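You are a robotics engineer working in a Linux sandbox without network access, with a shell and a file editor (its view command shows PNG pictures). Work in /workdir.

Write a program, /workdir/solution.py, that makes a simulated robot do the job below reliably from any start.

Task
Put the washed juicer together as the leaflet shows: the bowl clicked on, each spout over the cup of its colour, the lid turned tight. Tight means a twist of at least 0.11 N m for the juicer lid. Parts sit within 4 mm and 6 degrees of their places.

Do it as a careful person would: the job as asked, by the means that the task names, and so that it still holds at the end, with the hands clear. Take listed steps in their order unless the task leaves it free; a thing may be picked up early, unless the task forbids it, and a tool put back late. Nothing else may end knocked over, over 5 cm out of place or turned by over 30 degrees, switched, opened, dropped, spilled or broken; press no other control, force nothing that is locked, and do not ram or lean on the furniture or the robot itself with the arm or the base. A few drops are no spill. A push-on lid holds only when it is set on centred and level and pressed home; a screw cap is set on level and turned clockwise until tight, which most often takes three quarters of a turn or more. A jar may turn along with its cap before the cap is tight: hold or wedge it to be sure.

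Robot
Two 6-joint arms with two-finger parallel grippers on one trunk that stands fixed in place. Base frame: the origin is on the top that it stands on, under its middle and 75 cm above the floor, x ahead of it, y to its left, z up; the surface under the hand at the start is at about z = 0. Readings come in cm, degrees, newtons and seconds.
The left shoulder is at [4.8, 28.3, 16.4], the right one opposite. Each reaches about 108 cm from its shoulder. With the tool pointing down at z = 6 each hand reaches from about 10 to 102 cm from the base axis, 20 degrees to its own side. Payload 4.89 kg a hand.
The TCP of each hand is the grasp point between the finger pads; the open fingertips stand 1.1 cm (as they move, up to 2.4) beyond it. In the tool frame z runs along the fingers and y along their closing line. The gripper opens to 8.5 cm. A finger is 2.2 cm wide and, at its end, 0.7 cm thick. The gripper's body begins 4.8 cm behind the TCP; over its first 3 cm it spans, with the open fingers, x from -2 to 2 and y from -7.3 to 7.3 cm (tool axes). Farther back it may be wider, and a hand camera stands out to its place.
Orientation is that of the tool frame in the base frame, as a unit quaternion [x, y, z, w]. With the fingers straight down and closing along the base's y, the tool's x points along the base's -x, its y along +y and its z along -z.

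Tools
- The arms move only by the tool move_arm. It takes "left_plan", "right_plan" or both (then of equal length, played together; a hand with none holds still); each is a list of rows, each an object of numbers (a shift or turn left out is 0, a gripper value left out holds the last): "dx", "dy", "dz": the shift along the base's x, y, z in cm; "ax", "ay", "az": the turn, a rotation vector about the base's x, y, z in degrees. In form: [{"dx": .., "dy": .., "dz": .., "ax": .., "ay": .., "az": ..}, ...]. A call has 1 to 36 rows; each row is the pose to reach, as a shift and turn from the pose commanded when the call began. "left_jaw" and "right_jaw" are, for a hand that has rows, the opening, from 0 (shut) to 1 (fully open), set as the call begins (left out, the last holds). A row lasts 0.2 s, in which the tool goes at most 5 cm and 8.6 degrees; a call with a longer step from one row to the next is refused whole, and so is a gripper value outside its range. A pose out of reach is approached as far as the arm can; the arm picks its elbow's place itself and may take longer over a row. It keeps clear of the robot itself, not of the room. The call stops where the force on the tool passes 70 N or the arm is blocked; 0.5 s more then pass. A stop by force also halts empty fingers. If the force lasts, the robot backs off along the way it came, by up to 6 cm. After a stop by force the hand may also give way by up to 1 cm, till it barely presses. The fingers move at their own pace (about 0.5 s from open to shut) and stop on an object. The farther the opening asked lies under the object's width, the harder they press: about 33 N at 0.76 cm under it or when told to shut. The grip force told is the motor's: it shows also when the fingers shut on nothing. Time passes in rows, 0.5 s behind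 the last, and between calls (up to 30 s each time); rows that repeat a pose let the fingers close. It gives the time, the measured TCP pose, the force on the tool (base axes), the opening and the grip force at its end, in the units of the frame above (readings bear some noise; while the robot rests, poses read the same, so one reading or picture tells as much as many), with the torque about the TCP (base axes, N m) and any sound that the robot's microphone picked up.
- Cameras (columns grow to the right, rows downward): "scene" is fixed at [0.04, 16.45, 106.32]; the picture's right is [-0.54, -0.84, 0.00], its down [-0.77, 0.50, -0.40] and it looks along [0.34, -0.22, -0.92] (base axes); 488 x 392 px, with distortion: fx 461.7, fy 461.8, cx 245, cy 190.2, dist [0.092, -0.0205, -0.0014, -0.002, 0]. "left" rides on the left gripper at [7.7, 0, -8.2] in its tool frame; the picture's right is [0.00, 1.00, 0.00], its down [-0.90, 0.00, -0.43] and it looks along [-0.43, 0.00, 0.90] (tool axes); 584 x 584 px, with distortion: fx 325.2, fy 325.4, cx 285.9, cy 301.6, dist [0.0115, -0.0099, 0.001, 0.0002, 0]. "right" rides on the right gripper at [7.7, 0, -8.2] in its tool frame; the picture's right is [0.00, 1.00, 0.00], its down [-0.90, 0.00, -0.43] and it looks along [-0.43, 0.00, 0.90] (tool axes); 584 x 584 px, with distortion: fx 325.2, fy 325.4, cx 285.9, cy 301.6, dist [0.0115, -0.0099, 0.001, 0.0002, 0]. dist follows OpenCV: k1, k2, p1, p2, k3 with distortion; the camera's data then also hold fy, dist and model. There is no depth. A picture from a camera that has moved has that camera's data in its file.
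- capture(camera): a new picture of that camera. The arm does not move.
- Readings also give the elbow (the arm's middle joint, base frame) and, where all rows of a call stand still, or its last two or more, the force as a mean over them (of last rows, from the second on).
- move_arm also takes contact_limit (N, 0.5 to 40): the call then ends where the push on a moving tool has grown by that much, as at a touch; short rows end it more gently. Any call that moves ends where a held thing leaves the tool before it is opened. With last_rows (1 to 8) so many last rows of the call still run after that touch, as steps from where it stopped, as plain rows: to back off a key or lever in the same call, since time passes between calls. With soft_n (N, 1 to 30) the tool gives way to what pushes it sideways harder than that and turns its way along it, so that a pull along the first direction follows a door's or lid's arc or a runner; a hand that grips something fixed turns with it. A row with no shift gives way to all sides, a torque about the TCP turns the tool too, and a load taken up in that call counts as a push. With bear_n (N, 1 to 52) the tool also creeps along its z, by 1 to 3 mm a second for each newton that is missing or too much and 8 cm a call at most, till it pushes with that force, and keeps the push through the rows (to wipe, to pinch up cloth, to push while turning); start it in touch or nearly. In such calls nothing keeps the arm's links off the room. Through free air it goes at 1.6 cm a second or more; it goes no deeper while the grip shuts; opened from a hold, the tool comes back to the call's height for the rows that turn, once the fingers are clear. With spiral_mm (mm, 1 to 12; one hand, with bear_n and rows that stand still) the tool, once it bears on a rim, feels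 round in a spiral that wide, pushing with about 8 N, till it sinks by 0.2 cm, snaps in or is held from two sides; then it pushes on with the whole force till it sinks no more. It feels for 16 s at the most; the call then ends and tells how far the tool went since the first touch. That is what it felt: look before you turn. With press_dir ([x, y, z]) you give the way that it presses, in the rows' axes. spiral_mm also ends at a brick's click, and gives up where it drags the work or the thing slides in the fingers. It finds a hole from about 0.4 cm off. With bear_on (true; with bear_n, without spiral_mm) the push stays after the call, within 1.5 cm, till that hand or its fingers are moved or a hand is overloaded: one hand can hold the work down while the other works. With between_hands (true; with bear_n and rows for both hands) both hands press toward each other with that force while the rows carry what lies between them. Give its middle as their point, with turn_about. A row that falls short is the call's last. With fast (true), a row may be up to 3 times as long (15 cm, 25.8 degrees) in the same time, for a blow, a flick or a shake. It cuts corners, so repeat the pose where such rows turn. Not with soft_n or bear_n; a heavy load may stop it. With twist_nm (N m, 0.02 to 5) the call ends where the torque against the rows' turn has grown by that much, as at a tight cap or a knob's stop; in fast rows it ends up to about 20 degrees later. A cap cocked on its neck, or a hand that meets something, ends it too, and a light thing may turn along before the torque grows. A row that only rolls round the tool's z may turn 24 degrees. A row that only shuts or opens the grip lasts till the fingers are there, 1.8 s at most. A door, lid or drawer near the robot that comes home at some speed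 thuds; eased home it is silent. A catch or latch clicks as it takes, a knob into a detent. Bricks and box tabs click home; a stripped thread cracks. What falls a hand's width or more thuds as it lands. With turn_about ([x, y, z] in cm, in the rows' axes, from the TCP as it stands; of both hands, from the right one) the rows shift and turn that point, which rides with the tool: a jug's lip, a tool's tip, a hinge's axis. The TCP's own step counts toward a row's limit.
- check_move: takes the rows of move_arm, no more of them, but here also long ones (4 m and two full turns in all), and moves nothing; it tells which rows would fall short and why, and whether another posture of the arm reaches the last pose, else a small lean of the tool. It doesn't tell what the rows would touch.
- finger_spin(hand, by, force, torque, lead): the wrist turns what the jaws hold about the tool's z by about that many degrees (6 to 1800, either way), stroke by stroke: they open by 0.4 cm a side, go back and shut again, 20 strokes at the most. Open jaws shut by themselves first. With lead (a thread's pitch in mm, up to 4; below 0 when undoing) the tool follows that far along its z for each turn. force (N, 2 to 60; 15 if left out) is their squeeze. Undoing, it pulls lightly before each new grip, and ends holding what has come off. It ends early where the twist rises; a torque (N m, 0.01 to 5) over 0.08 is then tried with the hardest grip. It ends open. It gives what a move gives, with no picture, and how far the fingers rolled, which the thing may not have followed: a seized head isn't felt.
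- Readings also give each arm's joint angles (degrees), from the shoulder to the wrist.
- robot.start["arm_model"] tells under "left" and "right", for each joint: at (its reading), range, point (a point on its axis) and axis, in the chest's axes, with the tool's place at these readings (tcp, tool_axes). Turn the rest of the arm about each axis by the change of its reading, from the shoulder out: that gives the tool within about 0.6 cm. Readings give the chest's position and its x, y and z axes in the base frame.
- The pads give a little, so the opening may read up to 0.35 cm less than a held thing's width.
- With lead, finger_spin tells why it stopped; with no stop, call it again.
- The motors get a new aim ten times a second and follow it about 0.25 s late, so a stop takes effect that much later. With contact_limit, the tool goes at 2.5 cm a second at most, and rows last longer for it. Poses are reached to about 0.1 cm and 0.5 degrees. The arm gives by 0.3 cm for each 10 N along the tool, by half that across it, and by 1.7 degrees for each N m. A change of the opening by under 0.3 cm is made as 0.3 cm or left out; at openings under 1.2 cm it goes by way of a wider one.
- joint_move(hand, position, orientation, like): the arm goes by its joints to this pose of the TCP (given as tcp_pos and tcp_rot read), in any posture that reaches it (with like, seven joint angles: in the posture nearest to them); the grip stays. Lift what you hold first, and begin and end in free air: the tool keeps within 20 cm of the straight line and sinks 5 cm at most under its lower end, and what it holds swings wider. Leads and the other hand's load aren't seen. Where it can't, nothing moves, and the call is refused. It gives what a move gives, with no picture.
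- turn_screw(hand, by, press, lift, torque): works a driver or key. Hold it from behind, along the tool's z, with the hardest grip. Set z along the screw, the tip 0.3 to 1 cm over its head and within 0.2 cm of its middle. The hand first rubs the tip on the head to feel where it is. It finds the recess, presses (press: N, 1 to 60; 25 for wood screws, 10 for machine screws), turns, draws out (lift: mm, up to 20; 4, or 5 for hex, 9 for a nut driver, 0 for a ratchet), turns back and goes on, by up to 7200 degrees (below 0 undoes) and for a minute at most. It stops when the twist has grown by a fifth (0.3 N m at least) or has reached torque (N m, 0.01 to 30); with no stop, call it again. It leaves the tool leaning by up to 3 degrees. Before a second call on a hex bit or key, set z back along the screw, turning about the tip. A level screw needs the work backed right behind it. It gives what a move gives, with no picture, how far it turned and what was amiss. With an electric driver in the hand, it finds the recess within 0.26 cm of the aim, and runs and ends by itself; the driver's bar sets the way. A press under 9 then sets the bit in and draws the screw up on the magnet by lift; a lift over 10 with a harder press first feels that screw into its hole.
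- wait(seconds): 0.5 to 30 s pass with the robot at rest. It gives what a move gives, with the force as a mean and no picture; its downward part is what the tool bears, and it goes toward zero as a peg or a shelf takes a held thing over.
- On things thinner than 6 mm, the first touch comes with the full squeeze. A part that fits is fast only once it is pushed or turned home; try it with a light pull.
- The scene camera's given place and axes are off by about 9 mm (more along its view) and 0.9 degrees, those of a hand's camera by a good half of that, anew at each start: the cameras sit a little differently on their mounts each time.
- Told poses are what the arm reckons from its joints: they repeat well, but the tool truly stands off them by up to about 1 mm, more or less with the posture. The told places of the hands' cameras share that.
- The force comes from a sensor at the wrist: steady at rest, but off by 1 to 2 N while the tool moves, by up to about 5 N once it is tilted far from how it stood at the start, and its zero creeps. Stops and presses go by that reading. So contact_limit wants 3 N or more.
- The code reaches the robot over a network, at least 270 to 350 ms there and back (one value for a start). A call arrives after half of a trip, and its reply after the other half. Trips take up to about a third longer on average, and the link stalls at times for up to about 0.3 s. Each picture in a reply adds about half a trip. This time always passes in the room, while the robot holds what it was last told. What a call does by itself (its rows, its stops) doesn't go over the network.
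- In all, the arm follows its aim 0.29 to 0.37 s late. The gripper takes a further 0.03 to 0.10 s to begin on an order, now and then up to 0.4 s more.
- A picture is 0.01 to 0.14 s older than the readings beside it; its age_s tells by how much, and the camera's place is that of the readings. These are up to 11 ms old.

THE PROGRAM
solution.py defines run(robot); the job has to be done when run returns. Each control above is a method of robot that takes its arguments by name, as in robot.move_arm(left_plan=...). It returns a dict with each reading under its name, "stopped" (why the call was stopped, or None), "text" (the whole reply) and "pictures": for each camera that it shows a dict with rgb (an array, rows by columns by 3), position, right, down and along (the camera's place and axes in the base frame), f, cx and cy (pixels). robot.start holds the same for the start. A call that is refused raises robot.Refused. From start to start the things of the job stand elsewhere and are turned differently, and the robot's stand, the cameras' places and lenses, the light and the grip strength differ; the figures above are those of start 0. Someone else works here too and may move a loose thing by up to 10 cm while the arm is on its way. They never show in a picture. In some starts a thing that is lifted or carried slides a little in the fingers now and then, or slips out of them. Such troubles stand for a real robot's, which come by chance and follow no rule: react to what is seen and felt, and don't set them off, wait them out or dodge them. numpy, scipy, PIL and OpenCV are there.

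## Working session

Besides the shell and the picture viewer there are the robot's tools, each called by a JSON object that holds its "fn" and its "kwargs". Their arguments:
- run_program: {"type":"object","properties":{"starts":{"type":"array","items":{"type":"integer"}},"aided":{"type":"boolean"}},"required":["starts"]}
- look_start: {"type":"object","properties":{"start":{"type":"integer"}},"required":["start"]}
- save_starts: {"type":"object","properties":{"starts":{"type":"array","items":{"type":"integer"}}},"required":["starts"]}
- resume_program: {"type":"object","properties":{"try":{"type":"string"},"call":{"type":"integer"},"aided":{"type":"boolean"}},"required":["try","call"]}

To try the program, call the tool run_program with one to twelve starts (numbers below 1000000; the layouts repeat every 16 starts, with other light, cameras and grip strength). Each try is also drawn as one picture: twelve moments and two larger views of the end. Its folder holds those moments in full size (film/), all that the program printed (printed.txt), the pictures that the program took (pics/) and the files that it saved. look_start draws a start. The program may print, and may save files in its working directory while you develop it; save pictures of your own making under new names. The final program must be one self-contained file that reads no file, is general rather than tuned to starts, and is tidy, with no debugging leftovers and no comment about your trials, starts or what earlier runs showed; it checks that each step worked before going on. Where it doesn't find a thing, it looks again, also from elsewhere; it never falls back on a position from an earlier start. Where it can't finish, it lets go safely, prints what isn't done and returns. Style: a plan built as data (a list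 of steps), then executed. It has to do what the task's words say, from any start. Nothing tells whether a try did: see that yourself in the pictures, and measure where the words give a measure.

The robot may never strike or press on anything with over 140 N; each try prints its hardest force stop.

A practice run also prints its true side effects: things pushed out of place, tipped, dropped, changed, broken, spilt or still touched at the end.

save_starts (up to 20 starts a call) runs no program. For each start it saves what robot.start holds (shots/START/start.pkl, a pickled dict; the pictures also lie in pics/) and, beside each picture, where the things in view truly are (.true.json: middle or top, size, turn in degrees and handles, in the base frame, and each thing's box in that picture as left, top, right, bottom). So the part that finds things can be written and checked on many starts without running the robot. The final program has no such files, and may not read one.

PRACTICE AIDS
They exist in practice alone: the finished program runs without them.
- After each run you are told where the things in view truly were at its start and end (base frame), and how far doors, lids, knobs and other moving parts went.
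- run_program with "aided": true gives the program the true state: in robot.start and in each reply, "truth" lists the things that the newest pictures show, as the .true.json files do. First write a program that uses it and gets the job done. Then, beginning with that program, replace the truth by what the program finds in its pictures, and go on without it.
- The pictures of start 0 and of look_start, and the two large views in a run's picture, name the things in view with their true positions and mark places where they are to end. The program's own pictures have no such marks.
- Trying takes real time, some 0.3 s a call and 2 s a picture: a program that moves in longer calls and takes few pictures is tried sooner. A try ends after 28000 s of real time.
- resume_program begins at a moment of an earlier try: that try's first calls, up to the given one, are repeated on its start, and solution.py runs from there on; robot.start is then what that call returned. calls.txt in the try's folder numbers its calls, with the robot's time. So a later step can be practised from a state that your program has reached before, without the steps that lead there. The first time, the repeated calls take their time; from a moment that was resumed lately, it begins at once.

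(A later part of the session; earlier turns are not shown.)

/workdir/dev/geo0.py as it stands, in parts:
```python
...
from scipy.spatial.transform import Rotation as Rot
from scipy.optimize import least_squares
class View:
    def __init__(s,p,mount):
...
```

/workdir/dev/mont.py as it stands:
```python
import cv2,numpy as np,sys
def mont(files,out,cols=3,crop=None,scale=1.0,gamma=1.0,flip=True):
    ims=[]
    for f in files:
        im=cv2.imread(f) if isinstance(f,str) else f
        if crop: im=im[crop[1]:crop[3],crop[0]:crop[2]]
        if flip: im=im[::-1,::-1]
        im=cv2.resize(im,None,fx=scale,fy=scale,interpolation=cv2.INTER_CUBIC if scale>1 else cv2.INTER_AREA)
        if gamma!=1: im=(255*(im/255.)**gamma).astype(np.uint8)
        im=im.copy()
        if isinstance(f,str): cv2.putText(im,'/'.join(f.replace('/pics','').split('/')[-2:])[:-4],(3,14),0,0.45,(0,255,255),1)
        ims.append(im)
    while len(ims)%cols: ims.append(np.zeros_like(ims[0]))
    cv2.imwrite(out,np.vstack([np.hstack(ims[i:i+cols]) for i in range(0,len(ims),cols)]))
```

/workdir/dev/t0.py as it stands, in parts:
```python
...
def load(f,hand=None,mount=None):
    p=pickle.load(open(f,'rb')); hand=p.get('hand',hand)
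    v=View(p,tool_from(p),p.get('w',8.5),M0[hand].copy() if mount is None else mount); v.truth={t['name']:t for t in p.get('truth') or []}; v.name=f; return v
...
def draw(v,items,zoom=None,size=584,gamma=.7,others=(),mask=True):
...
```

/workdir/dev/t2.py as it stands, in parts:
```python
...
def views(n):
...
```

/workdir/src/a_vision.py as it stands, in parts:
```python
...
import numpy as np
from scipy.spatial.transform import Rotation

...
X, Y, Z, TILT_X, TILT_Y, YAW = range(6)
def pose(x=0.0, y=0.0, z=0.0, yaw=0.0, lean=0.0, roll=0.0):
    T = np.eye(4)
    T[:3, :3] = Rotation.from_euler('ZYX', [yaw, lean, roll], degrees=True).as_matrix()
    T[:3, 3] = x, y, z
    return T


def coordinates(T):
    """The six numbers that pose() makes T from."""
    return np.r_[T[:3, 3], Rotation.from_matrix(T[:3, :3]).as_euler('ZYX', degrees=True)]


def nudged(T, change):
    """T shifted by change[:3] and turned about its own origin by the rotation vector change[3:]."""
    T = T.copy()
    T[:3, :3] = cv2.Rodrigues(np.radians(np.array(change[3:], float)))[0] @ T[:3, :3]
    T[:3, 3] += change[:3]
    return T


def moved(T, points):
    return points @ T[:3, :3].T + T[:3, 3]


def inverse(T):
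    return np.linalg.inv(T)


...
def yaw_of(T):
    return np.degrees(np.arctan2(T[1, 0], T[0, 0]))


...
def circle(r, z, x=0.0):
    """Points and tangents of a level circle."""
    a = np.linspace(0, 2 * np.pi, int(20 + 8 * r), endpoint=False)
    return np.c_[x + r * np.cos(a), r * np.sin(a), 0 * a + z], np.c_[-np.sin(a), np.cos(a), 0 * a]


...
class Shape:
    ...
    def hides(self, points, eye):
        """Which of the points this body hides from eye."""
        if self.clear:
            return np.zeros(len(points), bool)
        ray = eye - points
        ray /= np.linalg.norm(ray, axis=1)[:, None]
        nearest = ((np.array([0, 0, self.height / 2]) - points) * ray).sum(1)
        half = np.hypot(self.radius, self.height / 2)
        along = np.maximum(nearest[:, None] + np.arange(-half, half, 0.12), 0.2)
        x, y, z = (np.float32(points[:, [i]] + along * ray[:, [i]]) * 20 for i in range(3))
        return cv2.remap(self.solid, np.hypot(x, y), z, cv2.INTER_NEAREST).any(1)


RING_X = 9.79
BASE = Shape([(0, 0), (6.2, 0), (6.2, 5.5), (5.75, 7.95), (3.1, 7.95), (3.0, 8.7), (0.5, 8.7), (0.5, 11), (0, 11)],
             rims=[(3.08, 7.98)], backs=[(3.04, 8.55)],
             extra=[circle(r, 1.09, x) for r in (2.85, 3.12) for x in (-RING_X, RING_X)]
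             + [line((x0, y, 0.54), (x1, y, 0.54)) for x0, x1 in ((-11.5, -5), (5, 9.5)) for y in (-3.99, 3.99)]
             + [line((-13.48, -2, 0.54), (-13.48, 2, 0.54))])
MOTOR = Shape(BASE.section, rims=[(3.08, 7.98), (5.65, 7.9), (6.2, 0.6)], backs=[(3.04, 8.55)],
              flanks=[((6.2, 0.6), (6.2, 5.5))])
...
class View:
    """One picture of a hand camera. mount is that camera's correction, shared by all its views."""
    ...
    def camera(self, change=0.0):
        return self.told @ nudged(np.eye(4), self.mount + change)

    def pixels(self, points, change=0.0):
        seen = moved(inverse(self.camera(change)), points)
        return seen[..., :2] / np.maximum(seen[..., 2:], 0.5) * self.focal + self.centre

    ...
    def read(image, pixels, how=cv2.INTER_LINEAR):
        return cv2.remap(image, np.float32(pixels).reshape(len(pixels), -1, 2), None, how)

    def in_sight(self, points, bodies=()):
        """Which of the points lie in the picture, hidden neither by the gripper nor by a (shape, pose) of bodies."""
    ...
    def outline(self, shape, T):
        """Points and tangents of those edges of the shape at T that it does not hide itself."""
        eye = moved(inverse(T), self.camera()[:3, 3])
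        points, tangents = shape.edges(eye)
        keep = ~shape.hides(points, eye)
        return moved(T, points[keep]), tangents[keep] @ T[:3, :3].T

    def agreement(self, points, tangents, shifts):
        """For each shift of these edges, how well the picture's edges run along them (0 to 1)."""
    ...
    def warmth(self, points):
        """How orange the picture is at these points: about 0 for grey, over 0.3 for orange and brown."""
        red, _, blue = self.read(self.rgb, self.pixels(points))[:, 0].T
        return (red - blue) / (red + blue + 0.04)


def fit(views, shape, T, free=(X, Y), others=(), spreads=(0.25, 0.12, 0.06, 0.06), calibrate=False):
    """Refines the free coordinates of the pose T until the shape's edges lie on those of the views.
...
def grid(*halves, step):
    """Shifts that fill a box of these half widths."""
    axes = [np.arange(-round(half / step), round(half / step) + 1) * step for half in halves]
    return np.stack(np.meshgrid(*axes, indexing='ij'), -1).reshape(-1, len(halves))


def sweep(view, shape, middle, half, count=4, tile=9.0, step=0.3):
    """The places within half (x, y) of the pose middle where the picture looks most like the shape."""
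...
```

{"fn": "run_program", "kwargs": {"starts": [5,10,22,8], "aided": true}}

```text
start 5: the program ran to its end; ended at 107 s after 155 calls; force stops 0; side effects: none; picture: runs/009_start5/film.png
truly, at the start (base frame, cm): juicer base middle [27.7, 8.9, 5.5], turned 177.0 degrees; juice cup middle [19.3, -3.7, 3.0], turned 175.0 degrees; pulp cup middle [41.4, -26.8, 3.4], turned -116.0 degrees; juice sieve middle [31.6, -27.6, 1.4], turned -90.0 degrees; hopper middle [24.7, 44.3, 2.1], turned 1.0 degrees; strainer basket middle [20.4, -27.4, 4.1], turned -90.0 degrees; auger middle [27.3, 29.9, 4.1], turned -90.0 degrees; pusher middle [18.3, 31.4, 4.4], turned -90.0 degrees; juicing bowl middle [38.3, 37.3, 4.2], turned -90.0 degrees; juicer lid middle [38.1, -14.8, 4.2], turned -90.0 degrees; square bowl middle [47.6, 61.9, 17.1], turned -79.0 degrees; teal tray middle [29.8, 37.4, 0.6], turned -90.0 degrees; juicer leaflet middle [56.6, -22.3, 13.3], turned -90.0 degrees; square bowl middle [57.4, 39.4, 2.2], turned -114.0 degrees; wire rack middle [52.8, 69.0, 8.6], turned -91.0 degrees; square bowl middle [47.4, 74.9, 17.2], turned -97.0 degrees
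truly, at the end (base frame, cm): juicer base middle [27.7, 8.9, 5.5], turned 177.0 degrees; juice cup middle [19.3, -3.7, 3.0], turned 175.0 degrees; pulp cup middle [41.4, -26.8, 3.4], turned -116.0 degrees; juice sieve middle [31.6, -27.6, 1.4], turned -90.0 degrees; hopper middle [24.7, 44.3, 2.1], turned 1.0 degrees; strainer basket middle [20.4, -27.4, 4.1], turned -90.0 degrees; auger middle [27.3, 29.9, 4.1], turned -90.0 degrees; pusher middle [18.3, 31.4, 4.4], turned -90.0 degrees; juicing bowl middle [38.3, 37.3, 4.2], turned -90.0 degrees; juicer lid middle [38.1, -14.8, 4.2], turned -90.0 degrees; square bowl middle [47.6, 61.9, 17.1], turned -79.0 degrees; teal tray middle [29.8, 37.4, 0.6], turned -90.0 degrees; square bowl middle [47.4, 74.9, 17.2], turned -97.0 degrees; wire rack middle [52.8, 69.0, 8.6], turned -91.0 degrees; juicer leaflet middle [56.6, -22.3, 13.3], turned -90.0 degrees; square bowl middle [57.4, 39.4, 2.2], turned -114.0 degrees

start 10: the program ran to its end; ended at 60 s after 38 calls; force stops 0; side effects: none; picture: runs/009_start10/film.png
truly, at the start (base frame, cm): juicer base middle [32.0, 14.0, 5.5], turned -10.0 degrees; juice cup middle [27.9, -12.6, 3.4], turned 112.0 degrees; pulp cup middle [45.7, -30.3, 3.4], turned -90.0 degrees; juice sieve middle [36.5, -28.8, 1.4], turned -90.0 degrees; hopper middle [22.7, 42.3, 2.1], turned 115.0 degrees; strainer basket middle [25.3, -28.7, 4.1], turned -90.0 degrees; auger middle [32.3, 29.9, 4.1], turned -90.0 degrees; pusher middle [23.3, 31.4, 4.4], turned -90.0 degrees; juicing bowl middle [43.3, 37.4, 4.2], turned -90.0 degrees; juicer lid middle [42.9, -16.0, 4.2], turned -90.0 degrees; square bowl middle [54.5, 62.0, 17.1], turned -78.0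 degrees; square bowl middle [54.0, 75.1, 17.2], turned -96.0 degrees; wire rack middle [59.5, 69.3, 8.6], turned -90.0 degrees; square bowl middle [63.5, 74.7, 17.1], turned -81.0 degrees; square bowl middle [64.0, 39.6, 2.2], turned -89.0 degrees; juicer leaflet middle [61.9, -23.5, 13.3], turned -90.0 degrees
truly, at the end (base frame, cm): juicer base middle [32.0, 14.0, 5.5], turned -10.0 degrees; juice cup middle [27.9, -12.6, 3.4], turned 112.0 degrees; pulp cup middle [45.7, -30.3, 3.4], turned -90.0 degrees; juice sieve middle [36.5, -28.8, 1.4], turned -90.0 degrees; hopper middle [22.7, 42.3, 2.1], turned 115.0 degrees; strainer basket middle [25.3, -28.7, 4.1], turned -90.0 degrees; auger middle [32.3, 29.9, 4.1], turned -90.0 degrees; pusher middle [23.3, 31.4, 4.4], turned -90.0 degrees; juicing bowl middle [43.3, 37.4, 4.2], turned -90.0 degrees; juicer lid middle [42.9, -16.0, 4.2], turned -90.0 degrees; square bowl middle [54.5, 62.0, 17.1], turned -78.0 degrees; teal tray middle [34.8, 37.4, 0.6], turned -90.0 degrees; blue tray middle [34.7, -21.8, 0.6], turned -90.0 degrees; square bowl middle [54.0, 75.1, 17.2], turned -96.0 degrees; wire rack middle [59.5, 69.3, 8.6], turned -90.0 degrees

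start 22: the program ran to its end; ended at 61 s after 38 calls; force stops 0; side effects: none; picture: runs/009_start22/film.png
truly, at the start (base frame, cm): juicer base middle [38.2, 12.3, 5.5], turned 162.0 degrees; juice cup middle [26.9, -3.5, 3.0], turned 74.0 degrees; pulp cup middle [40.8, -29.1, 3.4], turned -90.0 degrees; juice sieve middle [32.6, -28.4, 1.4], turned 77.0 degrees; hopper middle [22.5, 46.2, 2.1], turned 76.0 degrees; strainer basket middle [20.4, -27.4, 4.1], turned -90.0 degrees; auger middle [27.3, 29.9, 4.1], turned -90.0 degrees; pusher middle [18.3, 31.4, 4.4], turned -90.0 degrees; juicing bowl middle [39.2, 44.5, 4.2], turned -10.0 degrees; juicer lid middle [38.1, -14.8, 4.2], turned -90.0 degrees; teal tray middle [29.8, 37.4, 0.6], turned -90.0 degrees; square bowl middle [49.7, 62.7, 17.1], turned -78.0 degrees; juicer leaflet middle [56.8, -21.6, 13.3], turned -90.0 degrees; blue tray middle [29.8, -20.6, 0.6], turned -90.0 degrees; square bowl middle [58.6, 44.2, 2.2], turned -107.0 degrees; wire rack middle [54.8, 69.9, 8.6], turned -90.0 degrees
truly, at the end (base frame, cm): juicer base middle [38.2, 12.3, 5.5], turned 162.0 degrees; juice cup middle [26.9, -3.5, 3.0], turned 74.0 degrees; pulp cup middle [40.8, -29.1, 3.4], turned -90.0 degrees; juice sieve middle [32.6, -28.4, 1.4], turned 77.0 degrees; hopper middle [22.5, 46.2, 2.1], turned 76.0 degrees; strainer basket middle [20.4, -27.4, 4.1], turned -90.0 degrees; auger middle [27.3, 29.9, 4.1], turned -90.0 degrees; pusher middle [18.3, 31.4, 4.4], turned -90.0 degrees; juicing bowl middle [39.2, 44.5, 4.2], turned -10.0 degrees; juicer lid middle [38.1, -14.8, 4.2], turned -90.0 degrees; square bowl middle [49.7, 62.7, 17.1], turned -78.0 degrees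; teal tray middle [29.8, 37.4, 0.6], turned -90.0 degrees; square bowl middle [49.2, 75.7, 17.2], turned -96.0 degrees; wire rack middle [54.8, 69.9, 8.6], turned -90.0 degrees; blue tray middle [29.8, -20.6, 0.6], turned -90.0 degrees; juicer leaflet middle [56.8, -21.6, 13.3], turned -90.0 degrees

start 8: the program ran to its end; ended at 62 s after 38 calls; force stops 0; side effects: none; picture: runs/009_start8/film.png
truly, at the start (base frame, cm): juicer base middle [39.5, -6.2, 5.5], turned -93.0 degrees; juice cup middle [28.5, -30.3, 3.4], turned 126.0 degrees; pulp cup middle [45.8, -44.1, 3.4], turned -90.0 degrees; juice sieve middle [36.6, -42.6, 1.4], turned -90.0 degrees; hopper middle [30.0, 32.1, 2.1], turned -67.0 degrees; strainer basket middle [25.4, -42.4, 4.1], turned -90.0 degrees; auger middle [32.3, 14.9, 4.1], turned -90.0 degrees; pusher middle [23.3, 16.4, 4.4], turned -90.0 degrees; juicing bowl middle [45.4, 22.3, 4.2], turned 100.0 degrees; juicer lid middle [43.1, -29.8, 4.2], turned -90.0 degrees; square bowl middle [53.6, 47.2, 17.1], turned -75.0 degrees; juicer leaflet middle [61.8, -36.6, 13.3], turned -90.0 degrees; square bowl middle [62.7, 28.2, 2.2], turned -129.0 degrees; wire rack middle [58.3, 54.7, 8.6], turned -87.0 degrees; square bowl middle [62.0, 60.3, 17.1], turned -78.0 degrees; teal tray middle [34.8, 22.4, 0.6], turned -90.0 degrees
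truly, at the end (base frame, cm): juicer base middle [39.5, -6.2, 5.5], turned -93.0 degrees; juice cup middle [28.5, -30.3, 3.4], turned 126.0 degrees; pulp cup middle [45.8, -44.1, 3.4], turned -90.0 degrees; juice sieve middle [36.6, -42.6, 1.4], turned -90.0 degrees; hopper middle [30.0, 32.1, 2.1], turned -67.0 degrees; strainer basket middle [25.4, -42.4, 4.1], turned -90.0 degrees; auger middle [32.3, 14.9, 4.1], turned -90.0 degrees; pusher middle [23.3, 16.4, 4.4], turned -90.0 degrees; juicing bowl middle [45.4, 22.3, 4.2], turned 100.0 degrees; juicer lid middle [43.1, -29.8, 4.2], turned -90.0 degrees; square bowl middle [53.6, 47.2, 17.1], turned -75.0 degrees; square bowl middle [52.5, 60.2, 17.2], turned -93.0 degrees; blue tray middle [34.8, -35.6, 0.6], turned -90.0 degrees; wire rack middle [58.3, 54.7, 8.6], turned -87.0 degrees; square bowl middle [62.0, 60.3, 17.1], turned -78.0 degrees; juicer leaflet middle [61.8, -36.6, 13.3], turned -90.0 degrees
```

```bash
cd /workdir; ls runs; grep -h MAP runs/*start5/trace.txt | awk '{k=$3" z"$4" lean"$5; a[k]=a[k]" "$6":"$7 ($0~/joint/?"j":"")} END{for(k in a) print k, a[k]}' | sort -n; grep -h MAP runs/*start5/trace.txt | cut -d' ' -f10- | sort | uniq -c
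```

```text
002_start1
003_start0
004_start0
005_start0
006_start0
007_start0
008_start0
009_start10
009_start22
009_start5
009_start8
2.5 z16 lean0  -120:16.5 -90:17.5 -60:18.5 -30:18.5 0:18.0 30:17.0 60:17.0 90:17.5 120:18.5 150:18.5
2.5 z5.3 lean-10  -120:18.5 -90:20.0 -60:23.5 60:25.5 90:23.0 120:20.0
2.5 z5.3 lean-20  -120:17.5 -90:20.0 -60:24.5 60:27.0 90:23.0 120:17.5
2.5 z5.3 lean0  -120:22.0 -90:22.0 -60:22.0 -30:22.0 0:22.0 30:22.5 60:22.0 90:22.0 120:22.0 150:22.0
2.5 z5.3 lean10  -120:25.5 -90:22.5 -60:20.0 60:21.5 90:20.5 120:24.0
2.5 z5.3 lean20  -120:27.0 -90:22.5 -60:17.5 60:20.0 90:20.5 120:25.0
2.5 z9 lean0  -120:19.0 -90:18.5 -60:20.0 -30:20.0 0:19.0 30:22.0 60:21.5 90:19.0 120:20.0 150:20.0
4.5 z16 lean15  -90:14.5 -60:14.0 -30:14.5 0:15.0 30:15.5 60:17.0 90:20.5
4.5 z16 lean30  -90:0 -60:0 -30:0 0:0 30:15.0 60:18.0 90:22.0
4.5 z8.5 lean15  -90:19.0 -60:16.0 -30:16.0 0:15.0 30:18.5 60:20.5 90:20.5
4.5 z8.5 lean30  -90:19.0 -60:0 -30:0 0:0 30:14.0 60:18.0 90:21.0
8.5 z16 lean0  -120:15.5j -90:18.0 -60:20.0 -30:20.0 0:18.5 30:17.0 60:17.0 90:18.0 120:20.0 150:20.0
8.5 z5.3 lean0  -120:22.0 -90:22.0 -60:22.0 -30:22.0 0:22.0 30:22.5 60:22.0 90:22.0 120:22.0 150:22.0
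8.5 z9 lean0  -120:19.0 -90:18.5 -60:20.5 -30:20.5 0:19.0 30:22.0 60:21.5 90:19.0 120:20.5 150:20.5
      7 0 None
      2 14.0 the arm would meet the robot's body
      2 14.5 the arm would meet the robot's body
      3 15.0 the arm would meet the robot's body
      1 15.5 joint 6 at its end (1 is at the shoulder)
      1 15.5 the arm would meet the robot's body
      2 16.0 the arm would meet the robot's body
      1 16.5 the arm would meet the robot's body
      5 17.0 the arm would meet the robot's body
      5 17.5 the arm would meet the robot's body
      5 18.0 the arm would meet the robot's body
      9 18.5 the arm would meet the robot's body
      8 19.0 the arm would meet the robot's body
     13 20.0 the arm would meet the robot's body
      9 20.5 the arm would meet the robot's body
      1 21.0 the arm would meet the robot's body
      3 21.5 the arm would meet the robot's body
     21 22.0 the arm would meet the robot's body
      4 22.5 the arm would meet the robot's body
      2 23.0 the arm would meet the robot's body
      1 23.5 the arm would meet the robot's body
      1 24.0 the arm would meet the robot's body
      1 24.5 the arm would meet the robot's body
      1 25.0 the arm would meet the robot's body
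      2 25.5 the arm would meet the robot's body
      2 27.0 the arm would meet the robot's body
```

```bash
cd /workdir; python - <<'EOF'
s=open('src/a_vision.py').read()
s=s.replace("""        if self.clear:
            return np.zeros(len(points), bool)
""","")
s=s.replace("keep = ~shape.hides(points, eye)","keep = shape.clear | ~shape.hides(points, eye)")
s=s.replace("from scipy.spatial.transform import Rotation","from scipy.optimize import least_squares\nfrom scipy.spatial.transform import Rotation")
s=s.replace('''RING_X = 9.79''','''class Assembly:
    """Several (shape, pose) members that are seen as one body."""

    clear = False

    def __init__(self, members):
        self.members = members
        self.height = max(T[2, 3] + shape.height for shape, T in members)

    def edges(self, eye):
        curves = []
        for shape, T in self.members:
            points, tangents = shape.edges(moved(inverse(T), eye))
            curves.append((moved(T, points), tangents @ T[:3, :3].T))
        return [np.vstack(column) for column in zip(*curves)]

    def hides(self, points, eye):
        return np.any([shape.hides(moved(inverse(T), points), moved(inverse(T), eye)) for shape, T in self.members], 0)


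RING_X = 9.79''')
s+='''

def likeness(view, shape, T, others=()):
    """How well the picture shows the shape at T (0 to 1), and what share of its edges is in sight."""
    points, tangents = view.outline(shape, T)
    seen = view.in_sight(points, others) if len(points) else np.zeros(1, bool)
    if seen.sum() < 8:
        return 0.0, 0.0
    return float(view.agreement(points[seen], tangents[seen], np.zeros((1, 3)))[0]), seen.mean()


def settle(view, shape, T, half, turns=((0, 0, 0),), step=0.2, others=()):
    """The pose, within half (x, y, z) of T and turned by one of the turns, where the picture is most like the shape."""
    shifts = grid(*half, step=step)
    best, top = T, -1.0
    for turn in turns:
        turned = nudged(T, [0, 0, 0, *turn])
        points, tangents = view.outline(shape, turned)
        seen = view.in_sight(points, others)
        if seen.sum() >= 8:
            score = view.agreement(points[seen], tangents[seen], shifts)
            if score.max() > top:
                best, top = nudged(turned, [*shifts[score.argmax()], 0, 0, 0]), score.max()
    return best


def find_base(view, shape=BASE):
    """The pose of the juicer's base in the picture, or None. Its x axis points to the orange ring."""
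    ring = circle(2.98, 1.0, RING_X)[0]
    best, top = None, 0.55
    for T in sweep(view, MOTOR, pose(*view.camera()[:2, 3]), (27, 27), count=3):
        T = fit([view], MOTOR, T, (X, Y, Z))[0]
        poses = [nudged(T, [0, 0, 0, 0, 0, yaw]) for yaw in range(0, 360, 3)]
        orange = [view.warmth(moved(T, ring)).clip(0, 0.5).mean() for T in poses]
        T = settle(view, shape, poses[np.argmax(orange)], (0.4, 0.4, 0.8), [(0, 0, yaw) for yaw in range(-12, 13, 2)])
        T = fit([view], shape, T, (X, Y, Z, YAW), spreads=(0.15, 0.08, 0.06))[0]
        score = likeness(view, shape, T)[0]
        if score > top and abs(T[2, 3]) < 3:
            best, top = T, score
    return best


def calibrate(views, guess):
    """Corrects the camera's mount from several views of the base. Returns the base's pose, or None."""
    points = BASE.edges(np.array([0, 0, 30.0]))[0][::5]
    seen = []
    for view in views:
        T = settle(view, BASE, guess, (2, 2, 2.4), [(0, 0, yaw) for yaw in (-1.5, 0, 1.5)])
        seen.append(view.pixels(moved(fit([view], BASE, T, (X, Y, Z, YAW), spreads=(0.15, 0.08, 0.06))[0], points)))

    def errors(x):
        world = moved(pose(x[6], x[7], 0, x[8]), points)
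        return np.concatenate([(view.pixels(world, x[:6]) - pixels).ravel() for view, pixels in zip(views, seen)])

    x = least_squares(errors, [0] * 6 + [*guess[:2, 3], yaw_of(guess)], loss='soft_l1').x
    before = views[0].mount.copy()
    views[0].mount += x[:6]
    T = fit(views, BASE, pose(x[6], x[7], 0, x[8]), (X, Y, YAW), spreads=(0.1, 0.06, 0.05, 0.05), calibrate=True)[0]
    if min(likeness(view, BASE, T)[0] for view in views) < 0.55:
        views[0].mount[:] = before
        return None
    return T
'''
open('src/a_vision.py','w').write(s)
EOF
cat > dev/logs.py <<'EOF'
from t0 import *
def hand_of(r,h):
    T=pose(*r[h+'_tcp_pos']); T[:3,:3]=Rotation.from_quat(r[h+'_tcp_rot']).as_matrix()*(-1,1,-1); return T
def pictures(d,mounts=None):
    log=pickle.load(open(d+'/log.pkl','rb')); last=log[0][2]; M=mounts or {h:np.zeros(6) for h in('left','right')}; out=[]
    for i,(name,kw,r) in enumerate(log):
        if name=='capture':
            h=kw['camera']; v=View(r['pictures'][h],hand_of(last,h),last[h+'_gripper_width'],M[h]); v.side=h; v.i=i; v.hand=hand_of(last,h); v.w=last[h+'_gripper_width']
            v.truth={t['name']:t for t in r.get('truth') or []}; out.append(v)
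        elif 'left_tcp_pos' in r: last=r
    return out
EOF
cat > dev/t6.py <<'EOF'
from logs import *
ims=[]; MM={}
for d in sorted(glob.glob('/workdir/runs/009_*')):
    V=pictures(d)
    for h in('left','right'):
        v=[x for x in V if x.side==h]; t0=time.time(); B=find_base(v[0]); t1=time.time(); tr=v[0].truth['juicer base']
        print(d[-8:],h,'first',coordinates(B)[:4].round(2),round(likeness(v[0],BASE,B)[0],2),tr['centre'],tr['yaw'],round(t1-t0,1))
        B[2,3]=0
        for sel in([0,1,2,3,4,5],[0,2,3,4],[1,2,4,5],[0,1,2,3,4,5]):
            v[0].mount[:]=0; t1=time.time(); T=calibrate([v[i] for i in sel],B)
            print('   ',sel,T is not None and coordinates(T)[[0,1,3]].round(2),v[0].mount.round(2),round(time.time()-t1,1))
        print('    like',[round(likeness(x,BASE,T)[0],2) for x in v[:6]],'single',[(fit([x],BASE,T,(X,Y,YAW),spreads=(.06,.05))[0]-T)[:2,3].round(2).tolist() for x in v[:6]])
        MM[d,h]=v[0].mount.copy()
        ims+=[draw(x,[(BASE,T)],zoom=1.15,size=460) for x in v[2:4]]
pickle.dump(MM,open('/workdir/dev/mounts9.pkl','wb'))
mont(ims,'/workdir/pics/a.png',cols=4)
EOF
cd dev; python t6.py
```

```text
_start10 left first [31.29 13.52  1.26 -9.88] 0.94 [32.0, 14.0, 5.5] -10.0 0.2
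    [0, 1, 2, 3, 4, 5] [ 32.07  13.98 -10.17] [ 0.32 -0.27  1.27 -0.67  0.01  0.43] 1.4
    [0, 2, 3, 4] [ 32.08  13.98 -10.26] [ 0.3  -0.23  1.3  -0.58  0.02  0.53] 0.9
    [1, 2, 4, 5] [ 32.07  13.98 -10.16] [ 0.35 -0.34  1.25 -0.79 -0.05  0.42] 0.9
    [0, 1, 2, 3, 4, 5] [ 32.07  13.98 -10.17] [ 0.32 -0.27  1.27 -0.67  0.01  0.43] 1.3
    like [0.94, 0.96, 0.95, 0.96, 0.95, 0.94] single [[0.01, -0.03], [-0.02, -0.0], [0.01, -0.01], [-0.01, 0.0], [0.01, 0.01], [-0.02, 0.02]]
_start10 right first [ 31.23  13.99   0.69 -10.01] 0.96 [32.0, 14.0, 5.5] -10.0 0.2
    [0, 1, 2, 3, 4, 5] [ 32.02  13.99 -10.27] [ 0.01  0.25  0.8  -0.18 -0.2   0.31] 1.3
    [0, 2, 3, 4] [ 32.02  13.98 -10.3 ] [-0.01  0.26  0.83 -0.15 -0.18  0.35] 0.9
    [1, 2, 4, 5] [ 32.02  13.99 -10.26] [-0.01  0.24  0.79 -0.21 -0.18  0.32] 0.9
    [0, 1, 2, 3, 4, 5] [ 32.02  13.99 -10.27] [ 0.01  0.25  0.8  -0.18 -0.2   0.31] 1.3
    like [0.96, 0.95, 0.94, 0.95, 0.95, 0.96] single [[0.0, -0.02], [-0.01, 0.02], [-0.01, 0.01], [0.0, -0.01], [0.01, 0.01], [-0.0, -0.01]]
_start22 left first [ 37.9   12.38  -0.   162.76] 0.9 [38.2, 12.3, 5.5] 162.0 0.2
    [0, 1, 2, 3, 4, 5] [ 38.24  12.37 162.22] [-0.31  0.07  0.12 -0.28  0.29  0.76] 1.1
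    [0, 2, 3, 4] [ 38.24  12.37 162.26] [-0.3   0.06  0.15 -0.26  0.28  0.72] 0.8
    [1, 2, 4, 5] [ 38.24  12.37 162.23] [-0.34  0.05  0.1  -0.32  0.34  0.77] 0.8
    [0, 1, 2, 3, 4, 5] [ 38.24  12.37 162.22] [-0.31  0.07  0.12 -0.28  0.29  0.76] 1.2
    like [0.9, 0.93, 0.94, 0.94, 0.94, 0.93] single [[0.01, -0.0], [-0.01, -0.04], [0.01, 0.01], [0.0, -0.01], [-0.01, 0.01], [-0.01, 0.03]]
_start22 right first [ 38.75  11.73  -0.2  162.08] 0.94 [38.2, 12.3, 5.5] 162.0 0.2
    [0, 1, 2, 3, 4, 5] [ 38.24  12.36 162.25] [ 0.46  0.17 -0.33  0.67  0.23 -0.29] 1.2
    [0, 2, 3, 4] [ 38.24  12.36 162.21] [ 0.45  0.18 -0.32  0.7   0.24 -0.24] 0.8
    [1, 2, 4, 5] [ 38.24  12.36 162.27] [ 0.46  0.15 -0.34  0.64  0.24 -0.3 ] 0.8
    [0, 1, 2, 3, 4, 5] [ 38.24  12.36 162.25] [ 0.46  0.17 -0.33  0.67  0.23 -0.29] 1.2
    like [0.94, 0.94, 0.95, 0.97, 0.95, 0.95] single [[-0.01, -0.01], [-0.01, 0.01], [0.0, 0.01], [-0.0, -0.0], [0.01, 0.0], [-0.0, -0.01]]
9_start5 left first [ 2.7970e+01  8.8100e+00 -5.0000e-02  1.7593e+02] 0.94 [27.7, 8.9, 5.5] 177.0 0.2
    [0, 1, 2, 3, 4, 5] [ 27.89   8.89 176.52] [ 0.01 -0.14 -0.19 -0.21  0.36 -0.49] 1.2
    [0, 2, 3, 4] [ 27.89   8.88 176.78] [-0.03 -0.14 -0.16 -0.2   0.51 -0.71] 0.8
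    [1, 2, 4, 5] [ 27.89   8.88 176.52] [ 0.04 -0.12 -0.2  -0.18  0.31 -0.51] 0.8
    [0, 1, 2, 3, 4, 5] [ 27.89   8.89 176.52] [ 0.01 -0.14 -0.19 -0.21  0.36 -0.49] 1.2
    like [0.94, 0.94, 0.94, 0.96, 0.95, 0.95] single [[0.0, 0.01], [-0.0, -0.02], [-0.01, -0.0], [0.01, 0.0], [0.0, -0.01], [-0.0, 0.02]]
9_start5 right first [ 28.15   7.89   0.38 176.74] 0.96 [27.7, 8.9, 5.5] 177.0 0.2
    [0, 1, 2, 3, 4, 5] [ 27.83   8.9  176.51] [ 0.34 -0.18  0.42  0.5   0.81  0.49] 1.2
    [0, 2, 3, 4] [ 27.83   8.9  176.57] [ 0.31 -0.19  0.44  0.49  0.87  0.45] 0.8
    [1, 2, 4, 5] [ 27.84   8.9  176.52] [ 0.37 -0.21  0.41  0.44  0.76  0.47] 0.8
    [0, 1, 2, 3, 4, 5] [ 27.83   8.9  176.51] [ 0.34 -0.18  0.42  0.5   0.81  0.49] 1.2
    like [0.95, 0.96, 0.95, 0.97, 0.95, 0.95] single [[0.01, -0.01], [0.0, 0.02], [0.0, -0.0], [-0.01, 0.01], [-0.0, -0.0], [0.0, -0.02]]
9_start8 left first [ 39.16  -6.87  -0.36 -93.26] 0.94 [39.5, -6.2, 5.5] -93.0 0.2
    [0, 1, 2, 3, 4, 5] [ 39.41  -6.29 -93.16] [ 0.4   0.27 -0.22 -0.14  0.18 -0.04] 1.1
    [0, 2, 3, 4] [ 39.41  -6.3  -93.15] [ 0.39  0.27 -0.22 -0.13  0.22 -0.05] 0.7
    [1, 2, 4, 5] [ 39.41  -6.29 -93.17] [ 0.41  0.29 -0.24 -0.13  0.15 -0.04] 0.7
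    [0, 1, 2, 3, 4, 5] [ 39.41  -6.29 -93.16] [ 0.4   0.27 -0.22 -0.14  0.18 -0.04] 1.1
    like [0.94, 0.94, 0.95, 0.94, 0.94, 0.96] single [[0.01, -0.03], [-0.0, 0.02], [0.0, 0.0], [0.0, -0.0], [0.0, 0.0], [0.0, 0.01]]
9_start8 right first [ 39.65  -6.59  -0.12 -93.11] 0.95 [39.5, -6.2, 5.5] -93.0 0.2
    [0, 1, 2, 3, 4, 5] [ 39.42  -6.25 -93.18] [ 0.5  -0.4  -0.21 -0.34 -0.24  0.07] 1.1
    [0, 2, 3, 4] [ 39.42  -6.24 -92.99] [ 0.5  -0.39 -0.19 -0.29 -0.19 -0.11] 0.8
    [1, 2, 4, 5] [ 39.42  -6.24 -93.2 ] [ 0.5  -0.43 -0.23 -0.39 -0.25  0.08] 0.7
    [0, 1, 2, 3, 4, 5] [ 39.42  -6.25 -93.18] [ 0.5  -0.4  -0.21 -0.34 -0.24  0.07] 1.1
    like [0.95, 0.97, 0.96, 0.95, 0.96, 0.96] single [[-0.0, -0.01], [-0.01, 0.01], [0.01, 0.01], [-0.0, -0.0], [0.01, -0.0], [-0.01, -0.01]]
```

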